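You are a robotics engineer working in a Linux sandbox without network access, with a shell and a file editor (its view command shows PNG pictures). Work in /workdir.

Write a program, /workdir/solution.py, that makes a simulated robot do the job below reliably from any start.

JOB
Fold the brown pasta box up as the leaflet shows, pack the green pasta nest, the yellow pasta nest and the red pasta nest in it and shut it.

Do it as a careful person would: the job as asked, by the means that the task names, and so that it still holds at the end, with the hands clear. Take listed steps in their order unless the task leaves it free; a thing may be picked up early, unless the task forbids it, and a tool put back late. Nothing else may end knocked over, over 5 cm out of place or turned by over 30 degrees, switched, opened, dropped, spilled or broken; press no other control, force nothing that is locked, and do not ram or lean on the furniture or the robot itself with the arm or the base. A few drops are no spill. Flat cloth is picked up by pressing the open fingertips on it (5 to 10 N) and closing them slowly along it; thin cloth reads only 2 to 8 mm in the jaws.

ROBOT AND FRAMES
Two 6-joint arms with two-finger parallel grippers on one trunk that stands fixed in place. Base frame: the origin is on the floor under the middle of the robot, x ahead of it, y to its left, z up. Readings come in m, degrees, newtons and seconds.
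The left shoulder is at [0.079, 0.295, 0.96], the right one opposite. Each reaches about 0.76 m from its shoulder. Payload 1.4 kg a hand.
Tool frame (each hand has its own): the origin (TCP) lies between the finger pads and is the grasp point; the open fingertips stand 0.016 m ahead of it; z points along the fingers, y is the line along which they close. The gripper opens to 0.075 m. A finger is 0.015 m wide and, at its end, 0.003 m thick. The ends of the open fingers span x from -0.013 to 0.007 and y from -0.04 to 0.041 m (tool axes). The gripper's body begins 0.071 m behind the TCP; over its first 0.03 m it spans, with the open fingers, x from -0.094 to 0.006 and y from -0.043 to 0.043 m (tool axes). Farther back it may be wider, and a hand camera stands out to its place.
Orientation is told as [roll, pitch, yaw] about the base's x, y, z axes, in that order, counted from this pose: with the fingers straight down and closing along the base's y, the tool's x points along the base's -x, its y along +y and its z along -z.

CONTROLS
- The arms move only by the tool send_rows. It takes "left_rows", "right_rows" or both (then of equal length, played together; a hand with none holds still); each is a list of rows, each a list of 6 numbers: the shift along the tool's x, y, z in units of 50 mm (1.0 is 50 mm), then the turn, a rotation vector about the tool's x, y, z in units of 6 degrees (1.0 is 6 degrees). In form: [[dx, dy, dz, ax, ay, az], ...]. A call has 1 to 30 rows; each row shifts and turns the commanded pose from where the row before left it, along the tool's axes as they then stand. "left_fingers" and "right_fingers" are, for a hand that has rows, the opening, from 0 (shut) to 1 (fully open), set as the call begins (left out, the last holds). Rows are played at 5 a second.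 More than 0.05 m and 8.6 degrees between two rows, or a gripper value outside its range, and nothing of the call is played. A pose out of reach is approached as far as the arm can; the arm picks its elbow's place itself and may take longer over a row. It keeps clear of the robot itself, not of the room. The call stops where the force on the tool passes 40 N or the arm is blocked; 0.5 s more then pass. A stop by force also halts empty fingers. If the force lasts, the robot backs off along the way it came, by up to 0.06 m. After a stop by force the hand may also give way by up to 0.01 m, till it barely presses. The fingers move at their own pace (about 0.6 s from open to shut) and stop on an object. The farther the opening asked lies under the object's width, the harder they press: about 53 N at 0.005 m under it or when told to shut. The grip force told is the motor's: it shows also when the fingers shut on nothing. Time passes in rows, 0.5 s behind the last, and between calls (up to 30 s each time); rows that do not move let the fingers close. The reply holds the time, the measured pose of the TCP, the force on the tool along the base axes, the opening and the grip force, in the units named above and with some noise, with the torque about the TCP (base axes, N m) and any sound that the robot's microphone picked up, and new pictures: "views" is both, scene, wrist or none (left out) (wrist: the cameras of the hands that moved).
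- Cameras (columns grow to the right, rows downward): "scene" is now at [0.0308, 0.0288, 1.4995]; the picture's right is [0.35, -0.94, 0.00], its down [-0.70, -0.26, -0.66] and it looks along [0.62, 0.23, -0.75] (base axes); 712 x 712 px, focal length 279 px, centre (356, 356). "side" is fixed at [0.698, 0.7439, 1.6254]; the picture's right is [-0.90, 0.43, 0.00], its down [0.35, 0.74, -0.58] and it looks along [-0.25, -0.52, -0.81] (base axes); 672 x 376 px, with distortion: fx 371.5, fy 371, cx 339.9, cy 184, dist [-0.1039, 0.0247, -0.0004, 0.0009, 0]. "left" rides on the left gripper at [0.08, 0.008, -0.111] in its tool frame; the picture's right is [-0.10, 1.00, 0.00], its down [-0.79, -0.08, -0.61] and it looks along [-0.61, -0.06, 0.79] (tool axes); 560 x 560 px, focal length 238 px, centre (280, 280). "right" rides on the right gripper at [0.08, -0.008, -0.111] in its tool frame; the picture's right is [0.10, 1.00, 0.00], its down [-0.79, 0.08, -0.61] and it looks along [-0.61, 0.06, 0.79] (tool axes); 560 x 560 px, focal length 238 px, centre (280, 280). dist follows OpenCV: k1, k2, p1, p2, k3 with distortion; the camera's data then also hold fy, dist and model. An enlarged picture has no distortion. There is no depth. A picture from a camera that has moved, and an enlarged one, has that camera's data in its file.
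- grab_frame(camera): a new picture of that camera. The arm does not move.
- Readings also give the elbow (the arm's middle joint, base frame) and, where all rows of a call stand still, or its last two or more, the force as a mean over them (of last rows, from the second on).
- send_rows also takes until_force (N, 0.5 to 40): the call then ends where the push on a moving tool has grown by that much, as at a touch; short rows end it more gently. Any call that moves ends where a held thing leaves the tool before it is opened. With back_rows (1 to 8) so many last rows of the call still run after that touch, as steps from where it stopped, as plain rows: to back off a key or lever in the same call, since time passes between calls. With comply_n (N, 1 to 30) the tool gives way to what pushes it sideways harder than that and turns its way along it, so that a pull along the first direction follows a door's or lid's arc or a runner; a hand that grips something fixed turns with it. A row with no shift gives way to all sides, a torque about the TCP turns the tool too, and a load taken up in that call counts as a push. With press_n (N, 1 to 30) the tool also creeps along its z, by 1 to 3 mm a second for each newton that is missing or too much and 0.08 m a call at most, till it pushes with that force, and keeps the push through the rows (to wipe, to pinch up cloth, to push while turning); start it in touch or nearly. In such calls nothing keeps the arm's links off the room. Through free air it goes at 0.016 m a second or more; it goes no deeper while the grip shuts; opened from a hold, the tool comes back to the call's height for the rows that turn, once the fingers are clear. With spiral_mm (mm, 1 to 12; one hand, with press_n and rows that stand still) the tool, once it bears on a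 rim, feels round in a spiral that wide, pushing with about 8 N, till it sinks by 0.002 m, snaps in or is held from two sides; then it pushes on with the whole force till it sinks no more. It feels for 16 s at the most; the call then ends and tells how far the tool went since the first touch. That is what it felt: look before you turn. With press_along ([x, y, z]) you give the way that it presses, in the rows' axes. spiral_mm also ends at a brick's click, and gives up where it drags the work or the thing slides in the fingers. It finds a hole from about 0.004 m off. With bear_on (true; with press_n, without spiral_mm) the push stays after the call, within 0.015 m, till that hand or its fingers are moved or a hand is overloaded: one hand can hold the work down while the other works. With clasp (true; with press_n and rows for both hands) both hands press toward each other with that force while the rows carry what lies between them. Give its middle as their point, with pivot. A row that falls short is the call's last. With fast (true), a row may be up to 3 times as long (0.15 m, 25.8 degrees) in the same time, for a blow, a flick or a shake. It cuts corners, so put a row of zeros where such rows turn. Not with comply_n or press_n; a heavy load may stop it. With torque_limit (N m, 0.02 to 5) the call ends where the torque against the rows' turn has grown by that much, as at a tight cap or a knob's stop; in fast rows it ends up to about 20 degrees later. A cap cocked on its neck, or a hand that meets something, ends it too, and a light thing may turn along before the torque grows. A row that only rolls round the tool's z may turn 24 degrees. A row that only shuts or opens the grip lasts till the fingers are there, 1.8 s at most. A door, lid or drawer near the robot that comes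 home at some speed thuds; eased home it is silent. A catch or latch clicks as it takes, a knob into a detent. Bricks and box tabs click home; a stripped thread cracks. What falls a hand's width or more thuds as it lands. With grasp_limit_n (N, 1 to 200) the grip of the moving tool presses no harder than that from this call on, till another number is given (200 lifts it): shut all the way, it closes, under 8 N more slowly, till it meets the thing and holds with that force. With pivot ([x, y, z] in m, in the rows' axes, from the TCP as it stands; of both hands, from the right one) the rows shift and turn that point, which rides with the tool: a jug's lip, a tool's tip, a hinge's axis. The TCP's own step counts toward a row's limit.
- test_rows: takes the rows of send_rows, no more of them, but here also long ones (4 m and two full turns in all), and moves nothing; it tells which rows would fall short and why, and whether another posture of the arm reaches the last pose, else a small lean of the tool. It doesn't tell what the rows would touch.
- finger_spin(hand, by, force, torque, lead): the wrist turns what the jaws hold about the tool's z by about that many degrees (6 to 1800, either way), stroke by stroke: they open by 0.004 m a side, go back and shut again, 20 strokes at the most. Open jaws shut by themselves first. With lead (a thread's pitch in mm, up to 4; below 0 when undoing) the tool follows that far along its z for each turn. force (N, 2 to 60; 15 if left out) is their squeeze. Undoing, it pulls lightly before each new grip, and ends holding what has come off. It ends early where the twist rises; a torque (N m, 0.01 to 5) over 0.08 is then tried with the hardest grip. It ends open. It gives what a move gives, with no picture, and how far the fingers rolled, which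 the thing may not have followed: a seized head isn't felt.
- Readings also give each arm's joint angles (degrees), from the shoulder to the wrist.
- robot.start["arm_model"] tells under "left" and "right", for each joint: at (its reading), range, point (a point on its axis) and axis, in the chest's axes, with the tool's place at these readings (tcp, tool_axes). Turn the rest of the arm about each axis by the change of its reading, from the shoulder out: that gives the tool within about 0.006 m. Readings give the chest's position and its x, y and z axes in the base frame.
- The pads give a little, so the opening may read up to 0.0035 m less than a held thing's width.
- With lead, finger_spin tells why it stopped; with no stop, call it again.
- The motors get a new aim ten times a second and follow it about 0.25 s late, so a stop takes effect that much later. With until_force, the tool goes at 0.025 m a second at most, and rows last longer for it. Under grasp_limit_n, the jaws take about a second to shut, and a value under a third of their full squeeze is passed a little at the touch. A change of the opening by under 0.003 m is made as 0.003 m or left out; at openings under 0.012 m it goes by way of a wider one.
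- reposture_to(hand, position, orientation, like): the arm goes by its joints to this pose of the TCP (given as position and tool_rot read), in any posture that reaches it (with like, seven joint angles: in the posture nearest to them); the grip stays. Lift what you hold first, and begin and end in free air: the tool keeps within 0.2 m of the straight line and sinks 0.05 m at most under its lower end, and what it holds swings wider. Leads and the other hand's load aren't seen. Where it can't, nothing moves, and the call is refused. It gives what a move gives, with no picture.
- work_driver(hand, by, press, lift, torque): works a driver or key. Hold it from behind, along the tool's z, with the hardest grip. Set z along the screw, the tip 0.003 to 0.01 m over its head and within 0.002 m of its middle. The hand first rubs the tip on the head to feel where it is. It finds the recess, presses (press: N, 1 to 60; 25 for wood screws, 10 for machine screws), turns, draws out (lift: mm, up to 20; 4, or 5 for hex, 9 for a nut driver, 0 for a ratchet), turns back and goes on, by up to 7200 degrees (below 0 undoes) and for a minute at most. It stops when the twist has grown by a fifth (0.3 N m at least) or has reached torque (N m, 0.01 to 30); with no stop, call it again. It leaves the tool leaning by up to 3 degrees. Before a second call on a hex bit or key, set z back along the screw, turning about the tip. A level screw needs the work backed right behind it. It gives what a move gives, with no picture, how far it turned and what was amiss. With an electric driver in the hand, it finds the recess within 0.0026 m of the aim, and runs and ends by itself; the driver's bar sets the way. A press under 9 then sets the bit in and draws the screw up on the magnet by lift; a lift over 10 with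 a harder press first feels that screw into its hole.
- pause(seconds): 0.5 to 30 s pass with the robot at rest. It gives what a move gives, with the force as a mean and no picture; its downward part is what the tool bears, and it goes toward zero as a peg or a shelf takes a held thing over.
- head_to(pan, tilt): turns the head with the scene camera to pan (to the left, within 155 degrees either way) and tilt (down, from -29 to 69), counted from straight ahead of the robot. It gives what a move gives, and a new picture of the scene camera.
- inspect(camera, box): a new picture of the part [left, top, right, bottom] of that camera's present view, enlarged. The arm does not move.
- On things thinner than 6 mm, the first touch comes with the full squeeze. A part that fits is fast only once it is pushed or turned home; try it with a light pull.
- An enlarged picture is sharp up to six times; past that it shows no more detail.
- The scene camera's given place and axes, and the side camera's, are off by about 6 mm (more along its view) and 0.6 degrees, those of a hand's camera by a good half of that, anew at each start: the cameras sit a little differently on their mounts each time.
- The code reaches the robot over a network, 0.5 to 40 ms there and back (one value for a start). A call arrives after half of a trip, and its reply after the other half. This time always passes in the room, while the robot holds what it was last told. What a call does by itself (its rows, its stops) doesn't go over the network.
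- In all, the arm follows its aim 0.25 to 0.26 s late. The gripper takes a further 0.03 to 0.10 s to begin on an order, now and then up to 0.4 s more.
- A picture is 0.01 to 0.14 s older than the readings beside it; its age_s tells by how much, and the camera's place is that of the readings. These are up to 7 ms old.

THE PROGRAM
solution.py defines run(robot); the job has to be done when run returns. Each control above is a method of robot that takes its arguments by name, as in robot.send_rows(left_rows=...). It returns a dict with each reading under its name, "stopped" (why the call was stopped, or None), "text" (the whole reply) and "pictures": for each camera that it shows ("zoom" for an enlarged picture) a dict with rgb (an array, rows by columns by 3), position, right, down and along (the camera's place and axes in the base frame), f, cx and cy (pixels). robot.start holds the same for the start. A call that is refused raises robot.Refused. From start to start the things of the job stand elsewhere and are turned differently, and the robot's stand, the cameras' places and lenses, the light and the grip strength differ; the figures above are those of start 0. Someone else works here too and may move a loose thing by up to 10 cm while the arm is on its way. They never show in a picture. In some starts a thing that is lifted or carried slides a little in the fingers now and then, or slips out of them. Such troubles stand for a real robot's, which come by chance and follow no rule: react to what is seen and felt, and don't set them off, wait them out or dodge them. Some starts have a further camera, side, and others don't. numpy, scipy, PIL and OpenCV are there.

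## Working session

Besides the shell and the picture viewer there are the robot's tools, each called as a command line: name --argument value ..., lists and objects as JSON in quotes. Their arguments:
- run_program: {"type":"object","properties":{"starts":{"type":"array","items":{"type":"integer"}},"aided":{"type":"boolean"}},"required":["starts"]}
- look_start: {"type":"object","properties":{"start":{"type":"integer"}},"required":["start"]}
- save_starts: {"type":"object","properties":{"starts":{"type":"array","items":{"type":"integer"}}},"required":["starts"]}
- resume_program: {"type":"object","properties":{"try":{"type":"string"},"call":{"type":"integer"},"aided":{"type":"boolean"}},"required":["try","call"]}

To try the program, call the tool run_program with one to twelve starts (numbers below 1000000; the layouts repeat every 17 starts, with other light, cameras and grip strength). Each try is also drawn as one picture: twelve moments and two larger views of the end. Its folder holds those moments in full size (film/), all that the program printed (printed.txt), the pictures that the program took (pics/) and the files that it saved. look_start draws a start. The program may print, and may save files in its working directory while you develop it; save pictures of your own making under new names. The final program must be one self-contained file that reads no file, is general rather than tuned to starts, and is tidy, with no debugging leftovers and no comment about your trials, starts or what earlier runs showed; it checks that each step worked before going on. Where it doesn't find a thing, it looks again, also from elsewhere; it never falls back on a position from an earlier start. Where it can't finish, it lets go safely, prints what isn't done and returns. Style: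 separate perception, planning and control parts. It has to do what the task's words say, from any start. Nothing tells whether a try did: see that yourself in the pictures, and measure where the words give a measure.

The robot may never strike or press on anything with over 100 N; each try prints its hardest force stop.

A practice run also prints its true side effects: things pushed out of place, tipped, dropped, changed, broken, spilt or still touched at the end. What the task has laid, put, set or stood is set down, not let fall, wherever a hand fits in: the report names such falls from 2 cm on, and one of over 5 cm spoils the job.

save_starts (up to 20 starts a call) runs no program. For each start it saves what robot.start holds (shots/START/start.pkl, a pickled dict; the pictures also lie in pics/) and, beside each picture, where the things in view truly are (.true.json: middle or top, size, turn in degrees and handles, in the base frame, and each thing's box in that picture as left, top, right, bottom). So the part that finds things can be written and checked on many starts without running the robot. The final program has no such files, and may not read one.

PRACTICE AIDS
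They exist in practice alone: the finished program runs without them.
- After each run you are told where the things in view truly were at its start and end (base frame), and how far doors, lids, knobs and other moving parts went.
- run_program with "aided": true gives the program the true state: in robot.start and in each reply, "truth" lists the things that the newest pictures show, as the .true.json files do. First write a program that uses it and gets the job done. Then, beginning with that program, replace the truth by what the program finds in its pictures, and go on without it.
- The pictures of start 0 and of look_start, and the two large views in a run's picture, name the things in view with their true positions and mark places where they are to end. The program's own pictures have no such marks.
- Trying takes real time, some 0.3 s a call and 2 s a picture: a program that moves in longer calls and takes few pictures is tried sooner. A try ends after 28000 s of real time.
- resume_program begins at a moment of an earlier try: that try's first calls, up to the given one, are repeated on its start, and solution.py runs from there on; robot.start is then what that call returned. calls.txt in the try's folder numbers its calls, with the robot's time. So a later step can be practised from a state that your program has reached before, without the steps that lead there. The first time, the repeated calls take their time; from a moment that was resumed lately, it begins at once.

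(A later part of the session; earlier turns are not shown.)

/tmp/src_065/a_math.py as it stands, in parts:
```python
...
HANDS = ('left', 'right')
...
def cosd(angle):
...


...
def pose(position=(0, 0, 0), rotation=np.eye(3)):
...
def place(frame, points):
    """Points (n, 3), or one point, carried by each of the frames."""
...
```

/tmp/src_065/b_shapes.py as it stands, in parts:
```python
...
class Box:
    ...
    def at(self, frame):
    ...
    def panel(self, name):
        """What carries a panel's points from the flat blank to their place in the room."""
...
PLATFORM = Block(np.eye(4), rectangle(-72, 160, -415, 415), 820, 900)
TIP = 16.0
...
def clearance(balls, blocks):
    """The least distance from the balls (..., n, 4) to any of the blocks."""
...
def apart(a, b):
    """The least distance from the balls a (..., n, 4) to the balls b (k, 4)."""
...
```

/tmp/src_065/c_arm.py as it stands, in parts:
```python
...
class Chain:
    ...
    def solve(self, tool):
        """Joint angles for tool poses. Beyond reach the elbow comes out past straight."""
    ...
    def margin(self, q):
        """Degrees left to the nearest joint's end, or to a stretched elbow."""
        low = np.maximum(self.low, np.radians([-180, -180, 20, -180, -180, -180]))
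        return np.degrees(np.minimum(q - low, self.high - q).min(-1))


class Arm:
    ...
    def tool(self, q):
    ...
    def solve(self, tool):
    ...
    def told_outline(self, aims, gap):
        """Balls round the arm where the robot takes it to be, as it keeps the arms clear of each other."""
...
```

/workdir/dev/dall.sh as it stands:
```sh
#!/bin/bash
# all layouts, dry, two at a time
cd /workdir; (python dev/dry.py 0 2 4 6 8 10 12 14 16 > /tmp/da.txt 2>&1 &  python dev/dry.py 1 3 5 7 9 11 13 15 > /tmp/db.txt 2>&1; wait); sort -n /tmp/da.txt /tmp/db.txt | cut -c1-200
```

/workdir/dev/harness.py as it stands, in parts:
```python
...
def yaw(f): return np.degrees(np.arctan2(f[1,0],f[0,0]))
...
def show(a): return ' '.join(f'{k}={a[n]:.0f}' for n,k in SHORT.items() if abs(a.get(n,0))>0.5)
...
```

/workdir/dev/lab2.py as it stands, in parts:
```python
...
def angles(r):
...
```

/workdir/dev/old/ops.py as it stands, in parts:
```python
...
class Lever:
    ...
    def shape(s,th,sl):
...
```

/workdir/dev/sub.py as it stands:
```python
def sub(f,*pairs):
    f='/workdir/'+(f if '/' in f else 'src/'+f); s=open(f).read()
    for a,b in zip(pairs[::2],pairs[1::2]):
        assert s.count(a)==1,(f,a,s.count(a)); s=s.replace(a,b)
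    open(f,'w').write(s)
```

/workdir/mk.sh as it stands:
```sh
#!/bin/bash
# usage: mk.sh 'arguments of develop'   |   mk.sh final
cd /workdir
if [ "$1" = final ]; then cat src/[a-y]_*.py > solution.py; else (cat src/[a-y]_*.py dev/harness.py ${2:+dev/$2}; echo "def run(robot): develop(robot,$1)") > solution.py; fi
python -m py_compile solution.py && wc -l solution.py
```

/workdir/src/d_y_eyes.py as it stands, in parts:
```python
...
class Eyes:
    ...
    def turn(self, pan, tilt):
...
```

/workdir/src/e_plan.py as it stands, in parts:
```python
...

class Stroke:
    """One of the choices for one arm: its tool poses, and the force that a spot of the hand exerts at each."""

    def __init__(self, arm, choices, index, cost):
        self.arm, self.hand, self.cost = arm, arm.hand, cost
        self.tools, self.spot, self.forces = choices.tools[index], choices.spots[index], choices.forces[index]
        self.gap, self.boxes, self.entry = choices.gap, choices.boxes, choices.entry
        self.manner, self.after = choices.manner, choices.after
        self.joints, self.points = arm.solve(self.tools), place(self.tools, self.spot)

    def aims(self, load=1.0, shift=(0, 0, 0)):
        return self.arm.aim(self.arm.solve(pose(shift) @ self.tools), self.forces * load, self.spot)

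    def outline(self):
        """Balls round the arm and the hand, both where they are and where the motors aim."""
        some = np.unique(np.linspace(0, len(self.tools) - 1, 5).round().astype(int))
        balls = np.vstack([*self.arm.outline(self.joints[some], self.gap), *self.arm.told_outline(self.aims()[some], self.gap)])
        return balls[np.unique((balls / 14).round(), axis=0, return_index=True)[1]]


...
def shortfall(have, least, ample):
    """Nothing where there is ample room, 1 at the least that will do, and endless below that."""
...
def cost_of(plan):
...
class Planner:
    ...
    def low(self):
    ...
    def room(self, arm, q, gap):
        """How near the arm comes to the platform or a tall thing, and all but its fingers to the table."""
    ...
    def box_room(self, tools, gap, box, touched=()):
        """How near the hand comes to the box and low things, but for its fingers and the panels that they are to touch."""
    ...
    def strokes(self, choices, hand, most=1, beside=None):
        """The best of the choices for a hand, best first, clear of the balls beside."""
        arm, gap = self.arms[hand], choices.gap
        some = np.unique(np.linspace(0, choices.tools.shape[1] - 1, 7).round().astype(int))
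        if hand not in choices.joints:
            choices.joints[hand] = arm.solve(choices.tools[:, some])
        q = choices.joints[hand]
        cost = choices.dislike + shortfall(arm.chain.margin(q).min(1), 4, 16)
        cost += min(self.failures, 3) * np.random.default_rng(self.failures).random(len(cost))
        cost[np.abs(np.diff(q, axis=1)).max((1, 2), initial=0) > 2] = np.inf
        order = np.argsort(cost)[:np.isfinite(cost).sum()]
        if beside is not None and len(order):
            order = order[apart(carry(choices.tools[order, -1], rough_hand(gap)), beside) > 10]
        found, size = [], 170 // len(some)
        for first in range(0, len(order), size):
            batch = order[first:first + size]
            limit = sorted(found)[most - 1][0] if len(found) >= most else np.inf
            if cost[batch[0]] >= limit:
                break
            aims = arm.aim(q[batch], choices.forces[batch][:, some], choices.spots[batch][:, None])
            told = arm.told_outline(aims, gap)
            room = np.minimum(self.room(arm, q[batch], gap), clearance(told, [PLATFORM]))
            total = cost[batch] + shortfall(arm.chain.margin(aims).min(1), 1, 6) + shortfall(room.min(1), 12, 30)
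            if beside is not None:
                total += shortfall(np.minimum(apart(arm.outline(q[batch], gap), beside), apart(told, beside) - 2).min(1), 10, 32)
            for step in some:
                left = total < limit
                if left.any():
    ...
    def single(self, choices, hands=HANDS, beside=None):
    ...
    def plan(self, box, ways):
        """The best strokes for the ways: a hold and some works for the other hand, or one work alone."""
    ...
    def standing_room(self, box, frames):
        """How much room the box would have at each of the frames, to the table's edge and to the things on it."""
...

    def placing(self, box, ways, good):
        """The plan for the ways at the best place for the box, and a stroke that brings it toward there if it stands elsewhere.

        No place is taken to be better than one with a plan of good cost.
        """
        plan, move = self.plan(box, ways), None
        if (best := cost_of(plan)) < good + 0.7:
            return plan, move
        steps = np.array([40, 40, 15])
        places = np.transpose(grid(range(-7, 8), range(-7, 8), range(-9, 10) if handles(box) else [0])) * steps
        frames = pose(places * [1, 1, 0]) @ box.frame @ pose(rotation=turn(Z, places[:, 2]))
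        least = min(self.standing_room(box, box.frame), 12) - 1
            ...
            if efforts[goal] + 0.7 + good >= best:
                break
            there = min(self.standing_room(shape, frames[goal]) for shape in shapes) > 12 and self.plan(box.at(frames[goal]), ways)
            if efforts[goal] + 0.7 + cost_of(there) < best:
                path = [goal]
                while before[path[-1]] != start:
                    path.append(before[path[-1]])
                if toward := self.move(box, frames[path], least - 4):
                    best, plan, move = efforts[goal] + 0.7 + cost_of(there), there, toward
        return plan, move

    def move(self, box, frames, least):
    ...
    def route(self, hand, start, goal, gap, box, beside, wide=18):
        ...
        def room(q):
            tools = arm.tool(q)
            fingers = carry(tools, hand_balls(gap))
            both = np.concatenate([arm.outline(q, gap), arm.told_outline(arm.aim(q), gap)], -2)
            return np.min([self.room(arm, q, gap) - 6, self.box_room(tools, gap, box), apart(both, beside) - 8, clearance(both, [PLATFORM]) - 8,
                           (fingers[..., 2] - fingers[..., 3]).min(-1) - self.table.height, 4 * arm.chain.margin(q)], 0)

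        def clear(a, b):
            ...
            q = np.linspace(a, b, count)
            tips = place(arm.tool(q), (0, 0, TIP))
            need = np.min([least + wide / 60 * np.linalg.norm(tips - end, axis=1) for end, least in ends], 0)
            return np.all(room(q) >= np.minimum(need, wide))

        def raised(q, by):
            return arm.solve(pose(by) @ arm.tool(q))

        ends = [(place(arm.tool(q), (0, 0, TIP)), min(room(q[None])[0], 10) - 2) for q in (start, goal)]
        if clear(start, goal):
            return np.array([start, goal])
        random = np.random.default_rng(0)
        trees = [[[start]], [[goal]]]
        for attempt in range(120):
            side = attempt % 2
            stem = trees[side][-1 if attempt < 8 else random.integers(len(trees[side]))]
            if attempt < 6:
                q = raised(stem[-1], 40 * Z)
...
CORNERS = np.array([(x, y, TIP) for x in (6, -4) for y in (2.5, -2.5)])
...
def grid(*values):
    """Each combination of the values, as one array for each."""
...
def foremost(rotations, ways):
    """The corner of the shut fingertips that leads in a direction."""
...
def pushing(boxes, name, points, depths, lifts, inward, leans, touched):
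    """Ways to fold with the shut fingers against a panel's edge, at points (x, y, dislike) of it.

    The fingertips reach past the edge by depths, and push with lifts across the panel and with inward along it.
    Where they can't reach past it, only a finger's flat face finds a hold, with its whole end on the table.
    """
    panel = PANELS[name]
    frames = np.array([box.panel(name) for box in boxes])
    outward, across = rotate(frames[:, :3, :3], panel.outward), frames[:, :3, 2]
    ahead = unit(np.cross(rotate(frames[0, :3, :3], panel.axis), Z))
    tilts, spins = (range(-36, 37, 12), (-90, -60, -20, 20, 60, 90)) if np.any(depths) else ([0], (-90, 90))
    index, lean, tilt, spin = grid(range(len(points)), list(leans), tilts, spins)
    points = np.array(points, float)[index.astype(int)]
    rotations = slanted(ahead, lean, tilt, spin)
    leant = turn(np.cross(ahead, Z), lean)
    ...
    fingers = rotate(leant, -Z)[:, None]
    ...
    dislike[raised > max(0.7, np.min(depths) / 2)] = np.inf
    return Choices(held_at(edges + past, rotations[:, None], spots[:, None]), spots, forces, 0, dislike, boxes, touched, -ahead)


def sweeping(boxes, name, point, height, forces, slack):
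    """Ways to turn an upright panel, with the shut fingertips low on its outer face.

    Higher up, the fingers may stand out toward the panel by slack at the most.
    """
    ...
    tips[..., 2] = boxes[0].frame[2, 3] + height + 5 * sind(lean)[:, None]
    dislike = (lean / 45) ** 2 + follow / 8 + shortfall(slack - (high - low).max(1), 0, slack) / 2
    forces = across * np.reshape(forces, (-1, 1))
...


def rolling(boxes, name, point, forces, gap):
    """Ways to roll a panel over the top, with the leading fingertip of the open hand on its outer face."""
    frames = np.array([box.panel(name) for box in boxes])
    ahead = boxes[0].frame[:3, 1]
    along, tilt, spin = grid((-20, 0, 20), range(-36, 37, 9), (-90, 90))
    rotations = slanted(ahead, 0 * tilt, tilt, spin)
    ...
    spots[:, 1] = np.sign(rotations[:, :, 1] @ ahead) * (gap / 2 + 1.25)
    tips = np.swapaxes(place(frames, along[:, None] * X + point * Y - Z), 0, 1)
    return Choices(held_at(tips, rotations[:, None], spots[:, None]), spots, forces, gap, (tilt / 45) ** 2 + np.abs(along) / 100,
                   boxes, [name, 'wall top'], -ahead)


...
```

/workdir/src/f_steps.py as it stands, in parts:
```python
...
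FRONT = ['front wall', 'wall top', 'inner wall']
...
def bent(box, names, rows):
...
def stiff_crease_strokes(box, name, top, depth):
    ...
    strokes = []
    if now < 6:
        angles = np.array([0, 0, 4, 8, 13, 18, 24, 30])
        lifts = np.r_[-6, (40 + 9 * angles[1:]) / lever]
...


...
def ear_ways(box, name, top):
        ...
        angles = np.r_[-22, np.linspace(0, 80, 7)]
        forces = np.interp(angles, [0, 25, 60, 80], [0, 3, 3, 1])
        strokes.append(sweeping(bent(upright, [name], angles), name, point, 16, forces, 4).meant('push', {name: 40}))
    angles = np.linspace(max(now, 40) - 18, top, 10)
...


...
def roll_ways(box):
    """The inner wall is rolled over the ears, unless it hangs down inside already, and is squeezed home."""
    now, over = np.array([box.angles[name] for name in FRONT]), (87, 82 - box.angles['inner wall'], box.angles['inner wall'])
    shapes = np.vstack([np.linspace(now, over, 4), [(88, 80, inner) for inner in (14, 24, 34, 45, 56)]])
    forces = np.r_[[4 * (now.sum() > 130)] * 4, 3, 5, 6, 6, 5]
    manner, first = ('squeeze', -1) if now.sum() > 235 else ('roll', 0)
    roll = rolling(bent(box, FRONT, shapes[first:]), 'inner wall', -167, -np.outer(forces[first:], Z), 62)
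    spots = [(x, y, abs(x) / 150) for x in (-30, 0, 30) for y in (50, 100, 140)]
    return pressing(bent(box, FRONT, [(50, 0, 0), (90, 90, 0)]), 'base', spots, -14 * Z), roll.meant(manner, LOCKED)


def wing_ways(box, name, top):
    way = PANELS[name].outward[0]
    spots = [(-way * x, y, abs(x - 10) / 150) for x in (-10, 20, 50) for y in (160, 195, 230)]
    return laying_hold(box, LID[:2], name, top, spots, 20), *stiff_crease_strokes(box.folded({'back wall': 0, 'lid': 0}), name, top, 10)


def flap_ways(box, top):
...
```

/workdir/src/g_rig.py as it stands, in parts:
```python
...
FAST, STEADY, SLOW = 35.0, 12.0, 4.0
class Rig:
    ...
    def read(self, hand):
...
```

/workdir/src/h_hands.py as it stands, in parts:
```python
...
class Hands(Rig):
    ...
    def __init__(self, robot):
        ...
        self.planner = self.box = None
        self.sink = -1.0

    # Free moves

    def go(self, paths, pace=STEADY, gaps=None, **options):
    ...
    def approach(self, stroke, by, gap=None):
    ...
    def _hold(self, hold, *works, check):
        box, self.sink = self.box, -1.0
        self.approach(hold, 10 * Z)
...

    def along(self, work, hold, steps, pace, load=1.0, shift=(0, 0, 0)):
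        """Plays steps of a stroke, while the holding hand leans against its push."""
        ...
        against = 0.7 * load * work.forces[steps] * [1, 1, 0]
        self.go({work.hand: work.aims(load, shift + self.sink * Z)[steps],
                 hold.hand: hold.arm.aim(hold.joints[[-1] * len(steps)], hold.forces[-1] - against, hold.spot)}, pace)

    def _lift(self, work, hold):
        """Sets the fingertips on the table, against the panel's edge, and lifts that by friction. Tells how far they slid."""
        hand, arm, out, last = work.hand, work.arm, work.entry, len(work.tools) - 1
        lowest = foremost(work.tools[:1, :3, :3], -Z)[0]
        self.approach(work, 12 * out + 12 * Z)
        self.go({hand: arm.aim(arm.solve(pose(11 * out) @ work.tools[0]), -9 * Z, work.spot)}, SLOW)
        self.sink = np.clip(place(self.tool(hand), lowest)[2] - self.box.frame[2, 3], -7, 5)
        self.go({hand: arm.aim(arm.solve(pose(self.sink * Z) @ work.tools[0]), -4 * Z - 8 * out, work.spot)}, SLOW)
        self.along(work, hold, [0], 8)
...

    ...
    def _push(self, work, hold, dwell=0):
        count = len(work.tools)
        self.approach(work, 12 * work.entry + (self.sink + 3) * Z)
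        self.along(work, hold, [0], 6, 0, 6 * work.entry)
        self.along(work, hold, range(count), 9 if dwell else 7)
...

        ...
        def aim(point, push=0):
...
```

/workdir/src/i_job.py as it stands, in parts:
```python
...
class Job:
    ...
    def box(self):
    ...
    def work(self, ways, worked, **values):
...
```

```bash
cd /workdir; cp -r src /tmp/src_066; cat > /tmp/e1.py <<'EOF'
exec(open('/workdir/dev/sub.py').read())
sub('c_arm.py', "[-180, -180, 20, -180, -180, -180]", "[-180, -180, 27, -180, -180, -180]")
sub('e_plan.py',
"""        some = np.unique(np.linspace(0, len(self.tools) - 1, 5).round().astype(int))
        balls = np.vstack([*self.arm.outline(self.joints[some], self.gap), *self.arm.told_outline(self.aims()[some], self.gap)])
""",
"""        some, outset = spread(len(self.tools), 5), self.arm.solve(pose(LEAD_IN * self.entry) @ self.tools[0])
        joints, aims = np.vstack([outset, self.joints[some]]), np.vstack([self.arm.aim(outset), self.aims()[some]])
        balls = np.vstack([*self.arm.outline(joints, self.gap), *self.arm.told_outline(aims, self.gap)])
""",
"""class Stroke:
""",
"""LEAD_IN = 13.0


def spread(count, most):
    return np.unique(np.linspace(0, count - 1, most).round().astype(int))


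class Stroke:
""",
"""        some = np.unique(np.linspace(0, choices.tools.shape[1] - 1, 7).round().astype(int))
        if hand not in choices.joints:
            choices.joints[hand] = arm.solve(choices.tools[:, some])
        q = choices.joints[hand]
""",
"""        some = spread(choices.tools.shape[1], 7)
        if hand not in choices.joints:
            choices.joints[hand] = arm.solve(np.hstack([pose(LEAD_IN * choices.entry) @ choices.tools[:, :1], choices.tools[:, some]]))
        q, forces = choices.joints[hand], np.insert(choices.forces[:, some], 0, 0, 1)
""",
"aims = arm.aim(q[batch], choices.forces[batch][:, some], choices.spots[batch][:, None])",
"aims = arm.aim(q[batch], forces[batch], choices.spots[batch][:, None])",
"""            return np.min([self.room(arm, q, gap) - 6, self.box_room(tools, gap, box), apart(both, beside) - 8, clearance(both, [PLATFORM]) - 8,
                           (fingers[..., 2] - fingers[..., 3]).min(-1) - self.table.height, 4 * arm.chain.margin(q)], 0)
""",
"""            card = np.minimum(self.box_room(tools, gap, box), (fingers[..., 2] - fingers[..., 3]).min(-1) - self.table.height)
            return np.array([card, self.room(arm, q, gap) - 6, apart(both, beside) - 8, clearance(both, [PLATFORM]) - 8, 4 * arm.chain.margin(q)])
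""",
"""        ends = [(place(arm.tool(q), (0, 0, TIP)), min(room(q[None])[0], 10) - 2) for q in (start, goal)]
""",
"""        if room(goal[None])[1:].min() < -4:
            return None
        ends = [(place(arm.tool(q), (0, 0, TIP)), np.minimum(room(q[None]), 6) - 2) for q in (start, goal)]
""",
"""def rolling(boxes, name, point, forces, gap):
    \"\"\"Ways to roll a panel over the top, with the leading fingertip of the open hand on its outer face.\"\"\"
    frames = np.array([box.panel(name) for box in boxes])
    ahead = boxes[0].frame[:3, 1]
""",
"""def rolling(boxes, path, forces, gap, touched):
    \"\"\"Ways for the leading fingertip of the open hand to follow a path of points, with the fingers upright.\"\"\"
    across, ahead = boxes[0].frame[:3, :2].T
""",
"""    tips = np.swapaxes(place(frames, along[:, None] * X + point * Y - Z), 0, 1)
""",
"""    tips = path + along[:, None, None] * across
""",
"""                   boxes, [name, 'wall top'], -ahead)""", """                   boxes, touched, -ahead)""",
)
sub('f_steps.py',
"    if now < 6:\n", "    if now < 10:\n",
'''    """The inner wall is rolled over the ears, unless it hangs down inside already, and is squeezed home."""
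    now, over = np.array([box.angles[name] for name in FRONT]), (87, 82 - box.angles['inner wall'], box.angles['inner wall'])
    shapes = np.vstack([np.linspace(now, over, 4), [(88, 80, inner) for inner in (14, 24, 34, 45, 56)]])
    forces = np.r_[[4 * (now.sum() > 130)] * 4, 3, 5, 6, 6, 5]
    manner, first = ('squeeze', -1) if now.sum() > 235 else ('roll', 0)
    roll = rolling(bent(box, FRONT, shapes[first:]), 'inner wall', -167, -np.outer(forces[first:], Z), 62)
''',
'''    """The inner wall is rolled over the ears, unless it hangs down inside already, and is squeezed home.

    The finger begins near the wall top, where it raises the front wall, and then wipes along toward the inner wall's edge.
    """
    wall, top, inner = (box.angles[name] for name in FRONT)
    leaning = 4 * (wall + top + inner > 130)
    # front wall, wall top, inner wall, where on that the fingertip lies, and its force
    rows = np.array([(wall, top, inner, -140, leaning), ((wall + 86) / 2, top + 6, inner, -140, leaning),
                     (86, min(top + 16, 82 - inner), inner, -145, leaning), (87, 82 - inner, inner, -163, leaning),
                     (88, 80, 14, -165, 3), (88, 80, 24, -166, 5), (88, 80, 34, -167, 6), (88, 80, 45, -167, 6), (88, 80, 56, -167, 5)])
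    manner, rows = ('squeeze', rows[-1:]) if wall + top + inner > 235 else ('roll', rows)
    boxes = bent(box, FRONT, rows[:, :3])
    path = np.array([place(shape.panel('inner wall'), (0, point, -1)) for shape, point in zip(boxes, rows[:, 3])])
    path[0] -= 38 * max(cosd(wall + top + inner), 0) * box.frame[:3, 1]
    roll = rolling(boxes, path, -np.outer(rows[:, 4], Z), 62, FRONT)
''')
sub('h_hands.py',
"""        self.sink = -1.0

""", """        self.sink = None

""",
"box, self.sink = self.box, -1.0", "box, self.sink = self.box, None",
"""        self.go({work.hand: work.aims(load, shift + self.sink * Z)[steps],
""", """        self.go({work.hand: work.aims(load, shift + (self.sink or -1) * Z)[steps],
""",
'''    def _lift(self, work, hold):
        """Sets the fingertips on the table, against the panel's edge, and lifts that by friction. Tells how far they slid."""
        hand, arm, out, last = work.hand, work.arm, work.entry, len(work.tools) - 1
        lowest = foremost(work.tools[:1, :3, :3], -Z)[0]
        self.approach(work, 12 * out + 12 * Z)
        self.go({hand: arm.aim(arm.solve(pose(11 * out) @ work.tools[0]), -9 * Z, work.spot)}, SLOW)
        self.sink = np.clip(place(self.tool(hand), lowest)[2] - self.box.frame[2, 3], -7, 5)
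''',
'''    def height(self, tool):
        """How far the shut fingertips stand above the table."""
        return place(tool, CORNERS)[:, 2].min() - self.box.frame[2, 3]

    def feel_table(self, work):
        """Sets the fingertips down before a stroke's start, and notes how much lower than thought they have to go."""
        down = self.height(work.tools[0]) * Z
        self.approach(work, 12 * work.entry + 12 * Z - down)
        self.go({work.hand: work.arm.aim(work.arm.solve(pose(11 * work.entry - down) @ work.tools[0]), -9 * Z, work.spot)}, SLOW)
        self.sink = np.clip(self.height(self.tool(work.hand)), -7, 5)

    def _lift(self, work, hold):
        """Sets the fingertips on the table, against the panel's edge, and lifts that by friction. Tells how far they slid."""
        hand, arm, out, last = work.hand, work.arm, work.entry, len(work.tools) - 1
        self.feel_table(work)
''',
"""        self.approach(work, 12 * work.entry + (self.sink + 3) * Z)
""",
"""        if self.sink is None and self.height(work.tools[0]) < 7:
            self.feel_table(work)
        self.approach(work, 12 * work.entry + ((self.sink or -1) + 3) * Z)
""")
EOF
python /tmp/e1.py; ./mk.sh 'truth="big"'; awk '/== 2/,0' runs/066_start21/log.txt | cut -c1-150 | head -70
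```

```text
2477 solution.py
== 2 the right side t=154
  PLAN hold:r2.1 z(48,0,-87)x(-6,7,-3) nudge:l0.0 z(24,0,-97)x(-0,-10,-0)
    check 0.42/0.42
     . 69 r -52,-3,1 F-1,-0,-19 R27 || 
     nudge
     . 71 l 144,1,-2 F2,-0,-10 R14 || 
     . 72 l 145,-2,-1 F-10,1,-2 R7 || 
     . 73 l 146,-2,-1 F-19,2,-4 R12 | r -51,-2,3 F11,-0,-20 R29 || 
     . 74 l 145,-3,16 F-25,4,7 R19 | r -51,-2,3 F13,0,-21 R30 || R=19
     . 75 l 145,-1,22 F1,-0,-0 R6 | r -51,-2,1 F-1,-0,-19 R26 || R=5
     . 76 r -51,-1,12 F-1,0,1 R8 || 
  LOOK #81 t=190 q=0.42 l3/0.35 r10/0.40 @468,175,-0 err 0.2,0.1,0.0 [] cpu 2: L=78 R=4 lf=-1 lb=-1 stale R rf F T I
  PLAN hold:r2.3 z(-0,48,-87)x(7,-6,-3) nudge:l0.3 z(17,-0,-98)x(-0,-10,-0)
    check 0.42/0.42
     . 84 r -54,-1,-2 F-1,-2,-17 R26 || 
     nudge
     . 86 l 145,1,-1 F3,-1,-10 R13 || @469,175,-0
     . 87 l 146,-3,-1 F-9,1,-2 R6 || R=4 @468,176,-0
     . 88 l 148,-4,-1 F-20,2,-3 R18 | r -52,-2,3 F12,-1,-21 R29 || 
     . 89 l 145,-3,17 F-24,4,6 R19 | r -52,-2,3 F13,-1,-21 R29 || R=25
     . 90 l 148,-2,25 F1,-0,-1 R10 | r -54,-2,-2 F-1,-2,-17 R27 || R=9
     . 91 r -54,-2,9 F-1,-2,4 R3 || @469,176,-0
  LOOK #96 t=232 q=0.42 l1/0.35 r9/0.41 @468,175,-0 err -0.7,-0.6,0.0 [] cpu 2: L=78 R=8 lf=-1 lb=-1 stale R rf F T I
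  PLAN lug:l0.3 z(0,-31,-95)x(0,10,-3) 428,175 0
     lug
    check 0.42/0.42
     . 99 l -91,-14,1 F0,-0,-2 R2 g44 || 
     . 100 l -91,-14,1 F-0,-0,-2 R1 g2 || L=89 @471,175,-0
     . 101 l -91,-14,1 F-1,-0,-2 R5 g2 || L=88 @436,174,-0
     . 102 l -92,-13,1 F-1,-0,-1 R1 g44 || L=78
     . 103 l -91,1,38 F-0,-0,1 R3 g44 || 
  LOOK #107 t=251 q=0.41 l3/0.33 r10/0.40 @436,174,-1 err 0.3,-0.6,-0.2 [] cpu 2: L=78 R=9 lf=-1 lb=-1 stale rf F T I
  PLAN hold:r0.5 z(24,42,-87)x(3,-9,-3) push:l0.4 z(-0,0,-100)x(-0,-10,0) set:l0.1 z(-0,0,-100)x(-0,-10,0)
    check 0.39/0.41
     . 110 r -24,-47,-1 F-1,-0,-19 R27 || 
     push
   STOP 111 stopped in row 21 (left hand): the force on the tool passed its limit at 40 N (the reading
  MISHAP stopped in row 21 (left hand): the force on the tool passed its limit at 40 N (the readings are from after the stop); the commanded pose is n
  withdraw
   STOP 112 stopped in row 2 (left hand): the force on the tool passed its limit at 40 N (the readings
     . 112 l 145,7,16 F0,0,0 R21 || R=1 rf=1 rb=1 @440,176,-1
   STOP 113 stopped in row 1 (left hand): the force on the tool passed its limit at 40 N (the readings
     . 113 r -24,-46,2 F0,0,0 R1 || R=6
  resync ['-0.3,-1.1,1.8,-1.0,-0.1,0.1', '0.3,0.3,-0.3,-0.3,0.5,0.3'] > ['-0.0,-0.2,0.4,-0.4,-0.1,0.0', '0.1,0.2,-0.2,-0.1,0.5,0.2'] set() 1.5s
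  LOOK #119 t=274 q=0.40 l2/0.32 r9/0.40 @440,175,-2 err -0.4,-0.6,-0.1 [] cpu 2: L=78 R=6 lf=-1 lb=-1 rb=1 stale rf F T I
  PLAN hold:r0.5 z(48,1,-87)x(-6,7,-3) nudge:l0.0 z(24,0,-97)x(-0,-10,-0) push:l0.7 z(-0,-21,-98)x(-0,-10,2) set:l0.2 z(-0,-21,-98)x(-0,-10,2)
    check 0.40/0.40
     . 122 r -53,-0,1 F-0,0,-20 R27 || 
     nudge
     . 124 l 144,0,-2 F2,-1,-10 R16 || R=5
     . 125 l 145,-2,-0 F-11,1,-2 R12 || 
     . 126 l 147,-2,-1 F-20,2,-4 R15 | r -52,-1,2 F13,-0,-20 R30 || 
     . 127 l 144,-2,18 F-25,3,6 R17 | r -53,-1,2 F14,-1,-20 R30 || R=26
     . 128 l 143,-1,22 F1,-0,-1 R7 | r -53,-0,0 F-0,0,-19 R27 || R=10
     push
   STOP 129 stopped in row 3 (right hand): the force on the tool passed its limit at 124 N (the readin
  MISHAP stopped in row 3 (right hand): the force on the tool passed its limit at 124 N (the readings are from after the stop) (forearm on the other a
  withdraw
     . 130 l 147,64,67 F-12,3,6 R5 || R=8 @440,175,-1
     . 131 r -68,-4,40 F-3,-3,9 R2 || 
   STOP 132 stopped in row 4 (left hand): the force on the tool passed its limit at 40 N (the readings
TROUBLE stopped in row 4 (left hand): the force on the tool passed its limit at 40 N (the readings are from after the stop); the commanded pose is now
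  withdraw
   STOP 133 stopped in row 3 (left hand): the force on the tool passed its limit at 40 N (the readings
     . 133 l 159,85,73 F0,0,0 R5 || 
     . 134 r -52,-47,117 F-1,-1,2 R5 || 
  resync ['-0.9,-0.9,0.6,0.8,-0.3,-0.5', '0.0,-0.3,0.5,-0.6,0.3,0.3'] > ['-0.1,0.0,0.1,0.4,-0.3,-0.3', '0.1,-0.4,0.5,-0.7,0.4,0.5'] set() 1.5s
```

```bash
cd /workdir; grep -n "LEAD_IN\|feel_table" src/*.py | cut -c1-100; timeout 570 dev/dall.sh
```

```text
src/e_plan.py:7:LEAD_IN = 13.0
src/e_plan.py:29:        some, outset = spread(len(self.tools), 5), self.arm.solve(pose(LEAD_IN * se
src/e_plan.py:103:            choices.joints[hand] = arm.solve(np.hstack([pose(LEAD_IN * choices.ent
src/h_hands.py:94:    def feel_table(self, work):
src/h_hands.py:104:        self.feel_table(work)
src/h_hands.py:121:            self.feel_table(work)
```

```bash
cd /workdir; pgrep -af dry.py; sort -n /tmp/da.txt /tmp/db.txt | cut -c1-200; cat dev/dry.py | head -70
```

```text
0 calls 369 real 100: [16 shutting the lid] DONE t=827 cpu=99; 
1 calls 338 real 61: [16 shutting the lid] DONE t=751 cpu=61; 
2 calls 333 real 67: [16 shutting the lid] DONE t=735 cpu=165; 
3 calls 343 real 53: [16 shutting the lid] DONE t=769 cpu=113; 
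4 calls 365 real 86: [16 shutting the lid] DONE t=823 cpu=250; 
5 calls 343 real 64: [16 shutting the lid] DONE t=778 cpu=175; 
6 calls 367 real 82: [16 shutting the lid] DONE t=837 cpu=330; 
7 calls 351 real 72: [16 shutting the lid] DONE t=803 cpu=246; 
8 calls 348 real 72: [5 the left back ear] MISHAP the left hand finds no way; [5 the left back ear] withdraw; [5 the left back ear] MISHAP the left hand finds no way; [5 the left back ear] withdraw; [
9 calls 347 real 53: [16 shutting the lid] DONE t=780 cpu=298; 
10 calls 328 real 40: [16 shutting the lid] DONE t=736 cpu=440; 
11 calls 350 real 61: [16 shutting the lid] DONE t=775 cpu=358; 
12 calls 337 real 55: [16 shutting the lid] DONE t=744 cpu=495; 
13 calls 355 real 61: [16 shutting the lid] DONE t=809 cpu=417; 
15 calls 97 real 22: [4 the right front ear] TROUBLE the arms cannot get at it; [4 the right front ear] withdraw; 
"""Kinematic dry run: dry.py N... (layouts)"""
import os,sys,glob,pickle; os.makedirs(d:=f'/tmp/dry{sys.argv[1]}',exist_ok=True); os.chdir(d)
for f in sorted(glob.glob('/workdir/src/[a-y]_*.py'))+['/workdir/dev/harness.py']+os.environ.get('X','').split(): exec(compile(open(f).read(),f,'exec'))
L=pickle.load(open('/workdir/dev/layouts.pkl','rb'))
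class Fake:
    Refused=KeyError
    def __init__(s,S): s.start=S; s.r=dict(S,stopped=None,text=''); s.a={h:Arm(S,h) for h in HANDS}; s.T={h:s.a[h].read_pose(S) for h in HANDS}
    def out(s,dt):
        s.r=dict(s.r,t=s.r['t']+dt)
        for h,T in s.T.items(): s.r[h+'_position']=T[:3,3]/1000; s.r[h+'_tool_rot']=Rotation.from_matrix(T[:3,:3]*[-1,1,-1]).as_euler('xyz',degrees=True)
        return s.r
    def send_rows(s,**k):
        for h in HANDS:
            for r in k.get(h+'_rows',[]):
                assert np.linalg.norm(r[:3])<=1 and np.linalg.norm(r[3:])*6<8.6,r
                s.T[h]=s.T[h]@twist(np.array(r)*np.r_[[50]*3,[np.radians(6)]*3]); n=len(k[h+'_rows'])
            if h+'_fingers' in k: s.r[h+'_finger_gap']=max(k[h+'_fingers']*0.075,0.054*(k['grasp_limit_n']==6))
        return s.out(0.5+0.2*n)
    def pause(s,seconds): return s.out(seconds)
def prepare(j):
    h=j.hands; h.go({k:Arm.REST for k in HANDS},FAST); h.box,j.table,n=L[N]; h.planner=Planner(h.arms,j.table); j.loose={c:p-24*Z for c,p in n.items()}; j.mind_nests()
    for hand in HANDS:
        for q in h.planner.lookouts(hand,j.box,8,h.outline(other(hand))): h.travel(hand,q,FULL_GAP)
        h.park(Arm.REST)
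Job.prepare=prepare; Job.check_box=lambda j:None; Job.gauge_flap=lambda j,h:0; Rig.resync=lambda s:None; Job.check_nest=lambda j,*a:np.zeros(3); Job.look_for_nests=lambda j:j.mind_nests()
Eyes.find_box=lambda e,box,*a:(box.folded({n:np.float64(v) for n,v in box.angles.items()}),0.4); Rig.push=lambda *a:np.zeros(3); checkpoint=lambda j:None
@wrap(Hands,'perform')
def _(s,old,plan,**k):
    keep=Arm.STIFFNESS,Arm.GIVE; Arm.STIFFNESS=keep[0]*1e3; Arm.GIVE=keep[1]*0
    try: old()
    finally: Arm.STIFFNESS,Arm.GIVE=keep
    if plan[-1].manner=='roll': s.clicks=2
    if plan[0].manner=='carry':
        j=Dev.job; c=min(j.loose,key=lambda c:np.linalg.norm(j.loose[c]-plan[0].points[0])); p=plan[0].points[-1].copy(); p[2]=j.table.floor(p); j.loose[c]=p
        if in_box(s.box,p): del j.loose[c]; s.box=s.box.holding(s.box.nests|{c:place(inverse(s.box.frame),p)[:2]})
for N in map(int,sys.argv[1:]):
    _log=open(f'/tmp/dry{N}.txt','w'); Dev.step=Dev.calls=0; t=time.time(); develop(Fake(pickle.load(open(f'/workdir/shots/{N}/start.pkl','rb'))),**eval('dict(%s)'%os.environ.get('A','')))
    ls=open(f'/tmp/dry{N}.txt').read().split('\n'); step=''
    print(N,f'calls {Dev.calls} real {time.time()-t:.0f}',end=': ')
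    for i,l in enumerate(ls):
        if l.startswith('=='): step=l.split(' t=')[0][3:]
        if 'MISHAP' in l or 'TROUBLE' in l or 'DONE' in l or 'withdraw' in l: print(f'[{step}]',l.strip(),end='; ')
        if 'CRASH' in l: print('\n'.join([x for x in ls[i:] if x.strip(' ^~')][-3:]))
    print(flush=True)
```

```bash
cd /workdir; grep -v '^     ' /tmp/dry15.txt | cut -c1-170 | tail -14; grep -v '^     ' /tmp/dry8.txt | cut -c1-170 | sed -n '/== 4/,/== 7/p'; tail -1 /tmp/dry8.txt; tail -1 /tmp/dry14.txt
```

```text
== 0 finding the blank t=0
== 1 the left side t=59
  PLAN hold:r1.8 z(32,56,-77)x(-9,-1,-5) nudge:l0.0 z(-24,0,-97)x(0,-10,-0) push:l0.1 z(27,-21,-94)x(-1,-10,2) set:l0.1 z(14,-21,-97)x(-0,-10,2)
== 2 the right side t=97
  PLAN hold:r2.2 z(32,56,-77)x(3,-8,-5) nudge:l0.0 z(24,-0,-97)x(-0,-10,-0)
  PLAN lug:l0.0 z(0,0,-100)x(0,-10,0) 440,338 -15
  PLAN hold:r3.1 z(17,62,-77)x(-10,3,-0) push:l0.6 z(0,41,-91)x(-0,-9,-4)
  PLAN lug:l0.0 z(0,0,-100)x(-0,-10,0) 440,258 0
  PLAN hold:r0.6 z(32,56,-77)x(3,-8,-5) set:l1.1 z(0,-21,-98)x(-0,-10,2)
== 3 the left front ear t=211
  PLAN hold:l0.0 z(-4,-8,-100)x(3,-10,1) push:r0.5 z(-4,24,-97)x(9,-3,-1) set:r0.4 z(38,14,-91)x(-7,7,-2)
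== 4 the right front ear t=248
TROUBLE the arms cannot get at it
  withdraw
== 4 the right front ear t=154
  PLAN lug:l0.0 z(0,-0,-100)x(0,10,0) 390,75 60
  PLAN hold:r0.2 z(29,-0,-96)x(-0,-10,-0) push:l0.9 z(-7,-2,-100)x(-9,-3,1) set:l0.2 z(1,-7,-100)x(-10,0,-0)
== 5 the left back ear t=205
  PLAN hold:r1.7 z(25,14,-96)x(-9,3,-2) push:l0.6 z(1,-7,-100)x(8,6,-0)
  MISHAP the left hand finds no way
  withdraw
  PLAN hold:r1.7 z(25,14,-96)x(-9,3,-2) push:l0.6 z(1,-7,-100)x(8,6,-0)
  MISHAP the left hand finds no way
  withdraw
  PLAN lug:l0.1 z(0,-16,-99)x(-0,10,-2) 470,75 60
  PLAN hold:l0.3 z(-42,-24,-87)x(2,9,-3) push:r0.3 z(41,-0,-91)x(2,-10,1) set:r0.1 z(1,-7,-100)x(-2,-10,1)
== 6 the right back ear t=268
  PLAN hold:r1.5 z(8,4,-100)x(-3,-10,-1) push:l0.2 z(-12,-21,-97)x(-8,6,-0)
  PLAN lug:r0.0 z(0,-0,-100)x(-0,10,0) 470,75 45
  PLAN hold:r0.3 z(21,-21,-96)x(-7,7,-3) set:l0.6 z(37,-17,-91)x(-8,-6,-2)
== 7 the front wall t=325
DONE t=773 cpu=401
     . 134 l 91,-0,37 F0,0,0 R1 g44 || 
```

```bash
cd /workdir; cat > /tmp/x15.py <<'EOF'
def extra(j):
    P=j.hands.planner; box=j.box
    ways=functools.partial(ear_ways,name='right front ear',top=136)
    print('box',box.frame[:2,3],yaw(box.frame),show(box.angles)); print('room',P.standing_room(box,box.frame))
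    print('low',[(place(b.frame,np.c_[b.outline,np.zeros(len(b.outline))])[:,:2].round()).tolist() for b in P.low[:1]],[n.frame[:2,3] for n in P.nests]); print('tall',[(place(b.frame,np.c_[b.outline,np.zeros(len(b.outline))])[:,:2].round()).tolist() for b in P.table.tall])
    steps = np.array([40, 40, 15])
    places = np.transpose(grid(range(-7, 8), range(-7, 8), range(-9, 10))) * steps
    frames = pose(places * [1, 1, 0]) @ box.frame @ pose(rotation=turn(Z, places[:, 2]))
    r=P.standing_room(box,frames); free=r>11
    for p,f,rr in zip(places[free],frames[free],r[free]):
        if np.abs(p[:2]).max()<=160 and abs(p[2])<=45: print(p,round(rr),f'{cost_of(P.plan(box.at(f),ways)):.1f}',end=' | ')
EOF
X=/tmp/x15.py A='last=3,extra=extra' timeout 500 python dev/dry.py 15 | cut -c1-3500
```

```text
box [439.6 257.6] 0.09217194097761314 L=79 R=79 lf=79
room 29.87787701234771
low [[[657.0, -82.0], [651.0, -67.0], [621.0, -46.0], [372.0, -49.0], [348.0, -82.0], [348.0, -130.0], [366.0, -178.0], [645.0, -178.0], [657.0, -154.0]]] [array([ 410., -125.]), array([ 500., -125.]), array([ 590., -125.])]
tall [[[725.0, 591.0], [787.0, 148.0], [971.0, 174.0], [908.0, 617.0]]]
[  0. -80. -15.] 18 inf | [  0. -80.   0.] 30 inf | [  0. -40. -15.] 18 inf | [  0. -40.   0.] 30 inf | [  0.   0. -15.] 18 inf | [0. 0. 0.] 30 inf | [  0.  40. -15.] 18 inf | [ 0. 40.  0.] 30 inf | [  0.  80. -15.] 18 inf | [ 0. 80.  0.] 30 inf | [  0. 120. -15.] 18 inf | [  0. 120.   0.] 30 inf | [  0. 160. -15.] 18 inf | [  0. 160.   0.] 30 inf | [ 40. -80. -30.] 29 inf | [ 40. -80. -15.] 31 inf | [ 40. -80.   0.] 46 inf | [ 40. -40. -30.] 34 inf | [ 40. -40. -15.] 58 inf | [ 40. -40.   0.] 70 inf | [ 40.   0. -30.] 34 inf | [ 40.   0. -15.] 58 inf | [40.  0.  0.] 70 inf | [ 40.  40. -30.] 30 inf | [ 40.  40.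 -15.] 58 inf | [40. 40.  0.] 70 inf | [ 40.  80. -30.] 24 inf | [ 40.  80. -15.] 58 inf | [40. 80.  0.] 70 inf | [ 40. 120. -30.] 19 inf | [ 40. 120. -15.] 55 inf | [ 40. 120.   0.] 70 inf | [ 40. 160. -30.] 14 inf | [ 40. 160. -15.] 26 inf | [ 40. 160.   0.] 34 inf | [ 80. -80. -15.] 30 inf | [ 80. -80.   0.] 46 inf | [ 80. -80.  15.] 31 inf | [ 80. -40. -15.] 39 inf | [ 80. -40.   0.] 86 inf | [ 80. -40.  15.] 50 inf | [ 80.   0. -15.] 34 inf | [80.  0.  0.] 84 inf | [80.  0. 15.] 50 inf | [ 80.  40. -15.] 29 inf | [80. 40.  0.] 79 inf | [80. 40. 15.] 50 inf | [ 80.  80. -15.] 24 inf | [80. 80.  0.] 73 inf | [80. 80. 15.] 50 inf | [ 80. 120. -15.] 19 inf | [ 80. 120.   0.] 68 inf | [ 80. 120.  15.] 50 inf | [ 80. 160. -15.] 26 inf | [ 80. 160.   0.] 34 inf | [ 80. 160.  15.] 26 inf | [120. -80.   0.] 46 inf | [120. -80.  15.] 31 inf | [120. -80.  30.] 27 inf | [120. -40.   0.] 52 inf | [120. -40.  15.] 71 inf | [120. -40.  30.] 43 inf | [120.   0.   0.] 47 inf | [120.   0.  15.] 90 inf | [120.   0.  30.] 43 inf | [120.  40.   0.] 42 inf | [120.  40.  15.] 90 inf | [120.  40.  30.] 43 inf | [120.  80.   0.] 37 inf | [120.  80.  15.] 85 inf | [120.  80.  30.] 43 inf | [120. 120.   0.] 36 inf | [120. 120.  15.] 66 inf | [120. 120.  30.] 43 inf | [120. 160.   0.] 34 inf | [120. 160.  15.] 26 inf | [120. 160.  30.] 39 inf | [ 160. -120.   45.] 23 inf | [160. -80.   0.] 21 inf | [160. -80.  15.] 30 inf | [160. -80.  30.] 27 inf | [160. -80.  45.] 18 inf | [160. -40.   0.] 16 inf | [160. -40.  15.] 64 inf | [160. -40.  30.] 35 inf | [160.   0.  15.] 59 inf | [160.   0.  30.] 23 inf | [160.  40.  15.] 53 inf | [160.  40.  30.] 18 inf | [160.  80.  15.] 48 inf | [160.  80.  30.] 12 inf | [160. 120.  15.] 43 inf | [160. 160.  15.] 26 inf | 15 calls 97 real 20: [3 the left front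 ear] DONE t=248 cpu=21; 
```

View /workdir/shots/15/pics/000_scene.png

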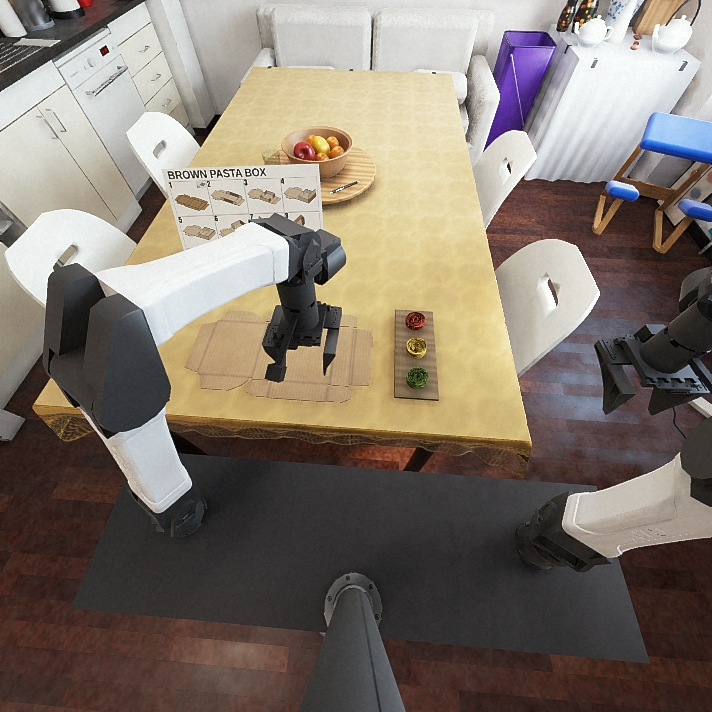

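```bash
cd /workdir; cat > /tmp/x15.py <<'EOF'
def extra(j):
    pickle.dump((j.box.frame,j.box.angles),open('/tmp/b15.pkl','wb'))
    P=j.hands.planner; box=j.box
    ways=functools.partial(ear_ways,name='right front ear',top=136)
    for p in [(0,-80,0),(0,-80,-15),(0,-100,0),(-20,-100,0),(-20,-80,0),(0,0,-15),(0,160,-15),(40,160,-30),(40,-80,-30)]:
        f=pose((p[0],p[1],0))@box.frame@pose(rotation=turn(Z,p[2])); b=box.at(f); w=ways(b); out=[]
        for c in w:
            for h in HANDS:
                q=P.arms[h].solve(c.tools); ok=np.isfinite(c.dislike); s=P.single(c,[h])
                out.append(f'{c.manner}:{h[0]} m{P.arms[h].chain.margin(q).min(1)[ok].max():.0f} c{s.cost if s else np.inf:.1f}')
        print(p,round(P.standing_room(box,f)),' '.join(out),f'=> {cost_of(P.plan(b,ways)):.1f}')
EOF
X=/tmp/x15.py A='last=3,extra=extra' timeout 500 python dev/dry.py 15 | cut -c1-250
```

```text
(0, -80, 0) 30 hold:l m72 c0.0 hold:r m68 c0.1 push:l m-29 cinf push:r m-71 cinf set:l m33 c0.5 set:r m18 c0.4 => inf
(0, -80, -15) 18 hold:l m73 c0.0 hold:r m66 c0.1 push:l m-19 cinf push:r m4 cinf set:l m43 c0.2 set:r m29 c0.5 => inf
(0, -100, 0) 27 hold:l m73 c0.0 hold:r m69 c0.0 push:l m-40 cinf push:r m-71 cinf set:l m30 c0.7 set:r m22 c0.4 => inf
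(-20, -100, 0) 10 hold:l m70 c0.0 hold:r m73 c0.0 push:l m-16 cinf push:r m-71 cinf set:l m34 c0.4 set:r m31 c0.2 => inf
(-20, -80, 0) 10 hold:l m68 c0.0 hold:r m71 c0.1 push:l m-4 cinf push:r m-71 cinf set:l m39 c0.2 set:r m23 c0.4 => inf
(0, 0, -15) 18 hold:l m73 c0.0 hold:r m38 c0.5 push:l m19 c0.5 push:r m-47 cinf set:l m58 c0.0 set:r m-5 cinf => inf
(0, 160, -15) 18 hold:l m74 c0.0 hold:r m-70 cinf push:l m32 c0.2 push:r m-71 cinf set:l m62 c0.0 set:r m-71 cinf => inf
(40, 160, -30) 14 hold:l m74 c0.0 hold:r m-71 cinf push:l m34 c0.2 push:r m-71 cinf set:l m67 c0.0 set:r m-71 cinf => inf
(40, -80, -30) 29 hold:l m74 c0.0 hold:r m54 c0.1 push:l m-20 cinf push:r m5 cinf set:l m47 c0.1 set:r m25 c0.4 => inf
15 calls 97 real 18: [3 the left front ear] DONE t=248 cpu=19; 
```

```bash
cd /workdir; cat > /tmp/e2.py <<'EOF'
exec(open('/workdir/dev/sub.py').read())
sub('e_plan.py', "shortfall(slack - (high - low).max(1), 0, slack) / 2", "shortfall(1 - ((high - low) / slack).max(1), 0, 1)",
 "Higher up, the fingers may stand out toward the panel by slack at the most.", "Higher up, the fingers may stand out toward the panel by the slack of each step at the most.")
sub('f_steps.py', """        forces = np.interp(angles, [0, 25, 60, 80], [0, 3, 3, 1])
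        strokes.append(sweeping(bent(upright, [name], angles), name, point, 16, forces, 4)""",
"""        forces, slack = np.interp(angles, [0, 25, 60, 80], [0, 3, 3, 1]), np.interp(angles, [-22, 0, 40], [14, 9, 5])
        strokes.append(sweeping(bent(upright, [name], angles), name, point, 16, forces, slack)""")
EOF
python /tmp/e2.py; X=/tmp/x15.py A='last=3,extra=extra' timeout 500 python dev/dry.py 15 | cut -c1-250; grep PLAN /tmp/dry15.txt | cut -c1-170
```

```text
(0, -80, 0) 30 hold:l m72 c0.0 hold:r m68 c0.1 push:l m-1 cinf push:r m-32 cinf set:l m33 c0.9 set:r m18 c0.5 => inf
(0, -80, -15) 18 hold:l m73 c0.0 hold:r m66 c0.1 push:l m18 c1.1 push:r m25 c0.8 set:l m43 c0.2 set:r m29 c0.5 => 1.3
(0, -100, 0) 27 hold:l m73 c0.0 hold:r m69 c0.0 push:l m-17 cinf push:r m-19 cinf set:l m30 c1.1 set:r m22 c0.5 => inf
(-20, -100, 0) 10 hold:l m70 c0.0 hold:r m73 c0.0 push:l m10 c1.5 push:r m13 cinf set:l m34 c0.6 set:r m31 c0.3 => inf
(-20, -80, 0) 10 hold:l m68 c0.0 hold:r m71 c0.1 push:l m19 c1.1 push:r m1 cinf set:l m39 c0.4 set:r m23 c0.5 => inf
(0, 0, -15) 18 hold:l m73 c0.0 hold:r m38 c0.5 push:l m40 c0.4 push:r m0 cinf set:l m58 c0.1 set:r m-5 cinf => inf
(0, 160, -15) 18 hold:l m74 c0.0 hold:r m-70 cinf push:l m52 c0.1 push:r m-71 cinf set:l m62 c0.1 set:r m-71 cinf => inf
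(40, 160, -30) 14 hold:l m74 c0.0 hold:r m-71 cinf push:l m64 c0.1 push:r m-71 cinf set:l m67 c0.1 set:r m-71 cinf => inf
(40, -80, -30) 29 hold:l m74 c0.0 hold:r m54 c0.1 push:l m23 c1.1 push:r m37 c0.4 set:l m47 c0.2 set:r m25 c0.5 => 0.9
15 calls 97 real 20: [3 the left front ear] DONE t=248 cpu=21; 
  PLAN hold:r1.8 z(32,56,-77)x(-9,-1,-5) nudge:l0.0 z(-24,0,-97)x(0,-10,-0) push:l0.1 z(27,-21,-94)x(-1,-10,2) set:l0.1 z(14,-21,-97)x(-0,-10,2)
  PLAN hold:r2.2 z(32,56,-77)x(3,-8,-5) nudge:l0.0 z(24,-0,-97)x(-0,-10,-0)
  PLAN lug:l0.0 z(0,0,-100)x(0,-10,0) 440,338 -15
  PLAN hold:r3.1 z(17,62,-77)x(-10,3,-0) push:l0.6 z(0,41,-91)x(-0,-9,-4)
  PLAN lug:l0.0 z(0,0,-100)x(-0,-10,0) 440,258 0
  PLAN hold:r0.6 z(32,56,-77)x(3,-8,-5) set:l1.1 z(0,-21,-98)x(-0,-10,2)
  PLAN hold:l0.0 z(-4,-8,-100)x(3,-10,1) push:r0.4 z(-4,24,-97)x(9,-3,-1) set:r0.6 z(38,14,-91)x(-7,7,-2)
```

```bash
cd /workdir; cat > /tmp/e3.py <<'EOF'
exec(open('/workdir/dev/sub.py').read())
sub('e_plan.py', "def placing(self, box, ways, good):", "def placing(self, box, ways, good, steps=(40, 40, 15)):",
"""        steps = np.array([40, 40, 15])
""", "",
"""                    best, plan, move = efforts[goal] + 0.7 + cost_of(there), there, toward
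        return plan, move
""", """                    best, plan, move = efforts[goal] + 0.7 + cost_of(there), there, toward
        return (plan, move) if plan or steps[0] < 40 else self.placing(box, ways, good, (17, 17, 7))
""",
"No place is taken to be better than one with a plan of good cost.", "No place is taken to be better than one with a plan of good cost. If none will do, it looks in finer steps.")
EOF
python /tmp/e3.py; ./mk.sh 'truth="big"'; (python dev/dry.py 15 16 > /tmp/da.txt 2>&1 & python dev/dry.py 14 8 > /tmp/db.txt 2>&1; wait); cat /tmp/da.txt /tmp/db.txt | cut -c1-250
```

```text
2476 solution.py
15 calls 362 real 94: [16 shutting the lid] DONE t=844 cpu=94; 
16 calls 331 real 60: [16 shutting the lid] DONE t=742 cpu=152; 
14 calls 369 real 99: [16 shutting the lid] DONE t=818 cpu=97; 
8 calls 349 real 75: [5 the left back ear] MISHAP the left hand finds no way; [5 the left back ear] withdraw; [5 the left back ear] MISHAP the left hand finds no way; [5 the left back ear] withdraw; [16 shutting the lid] DONE t=777 cpu=171; 
```

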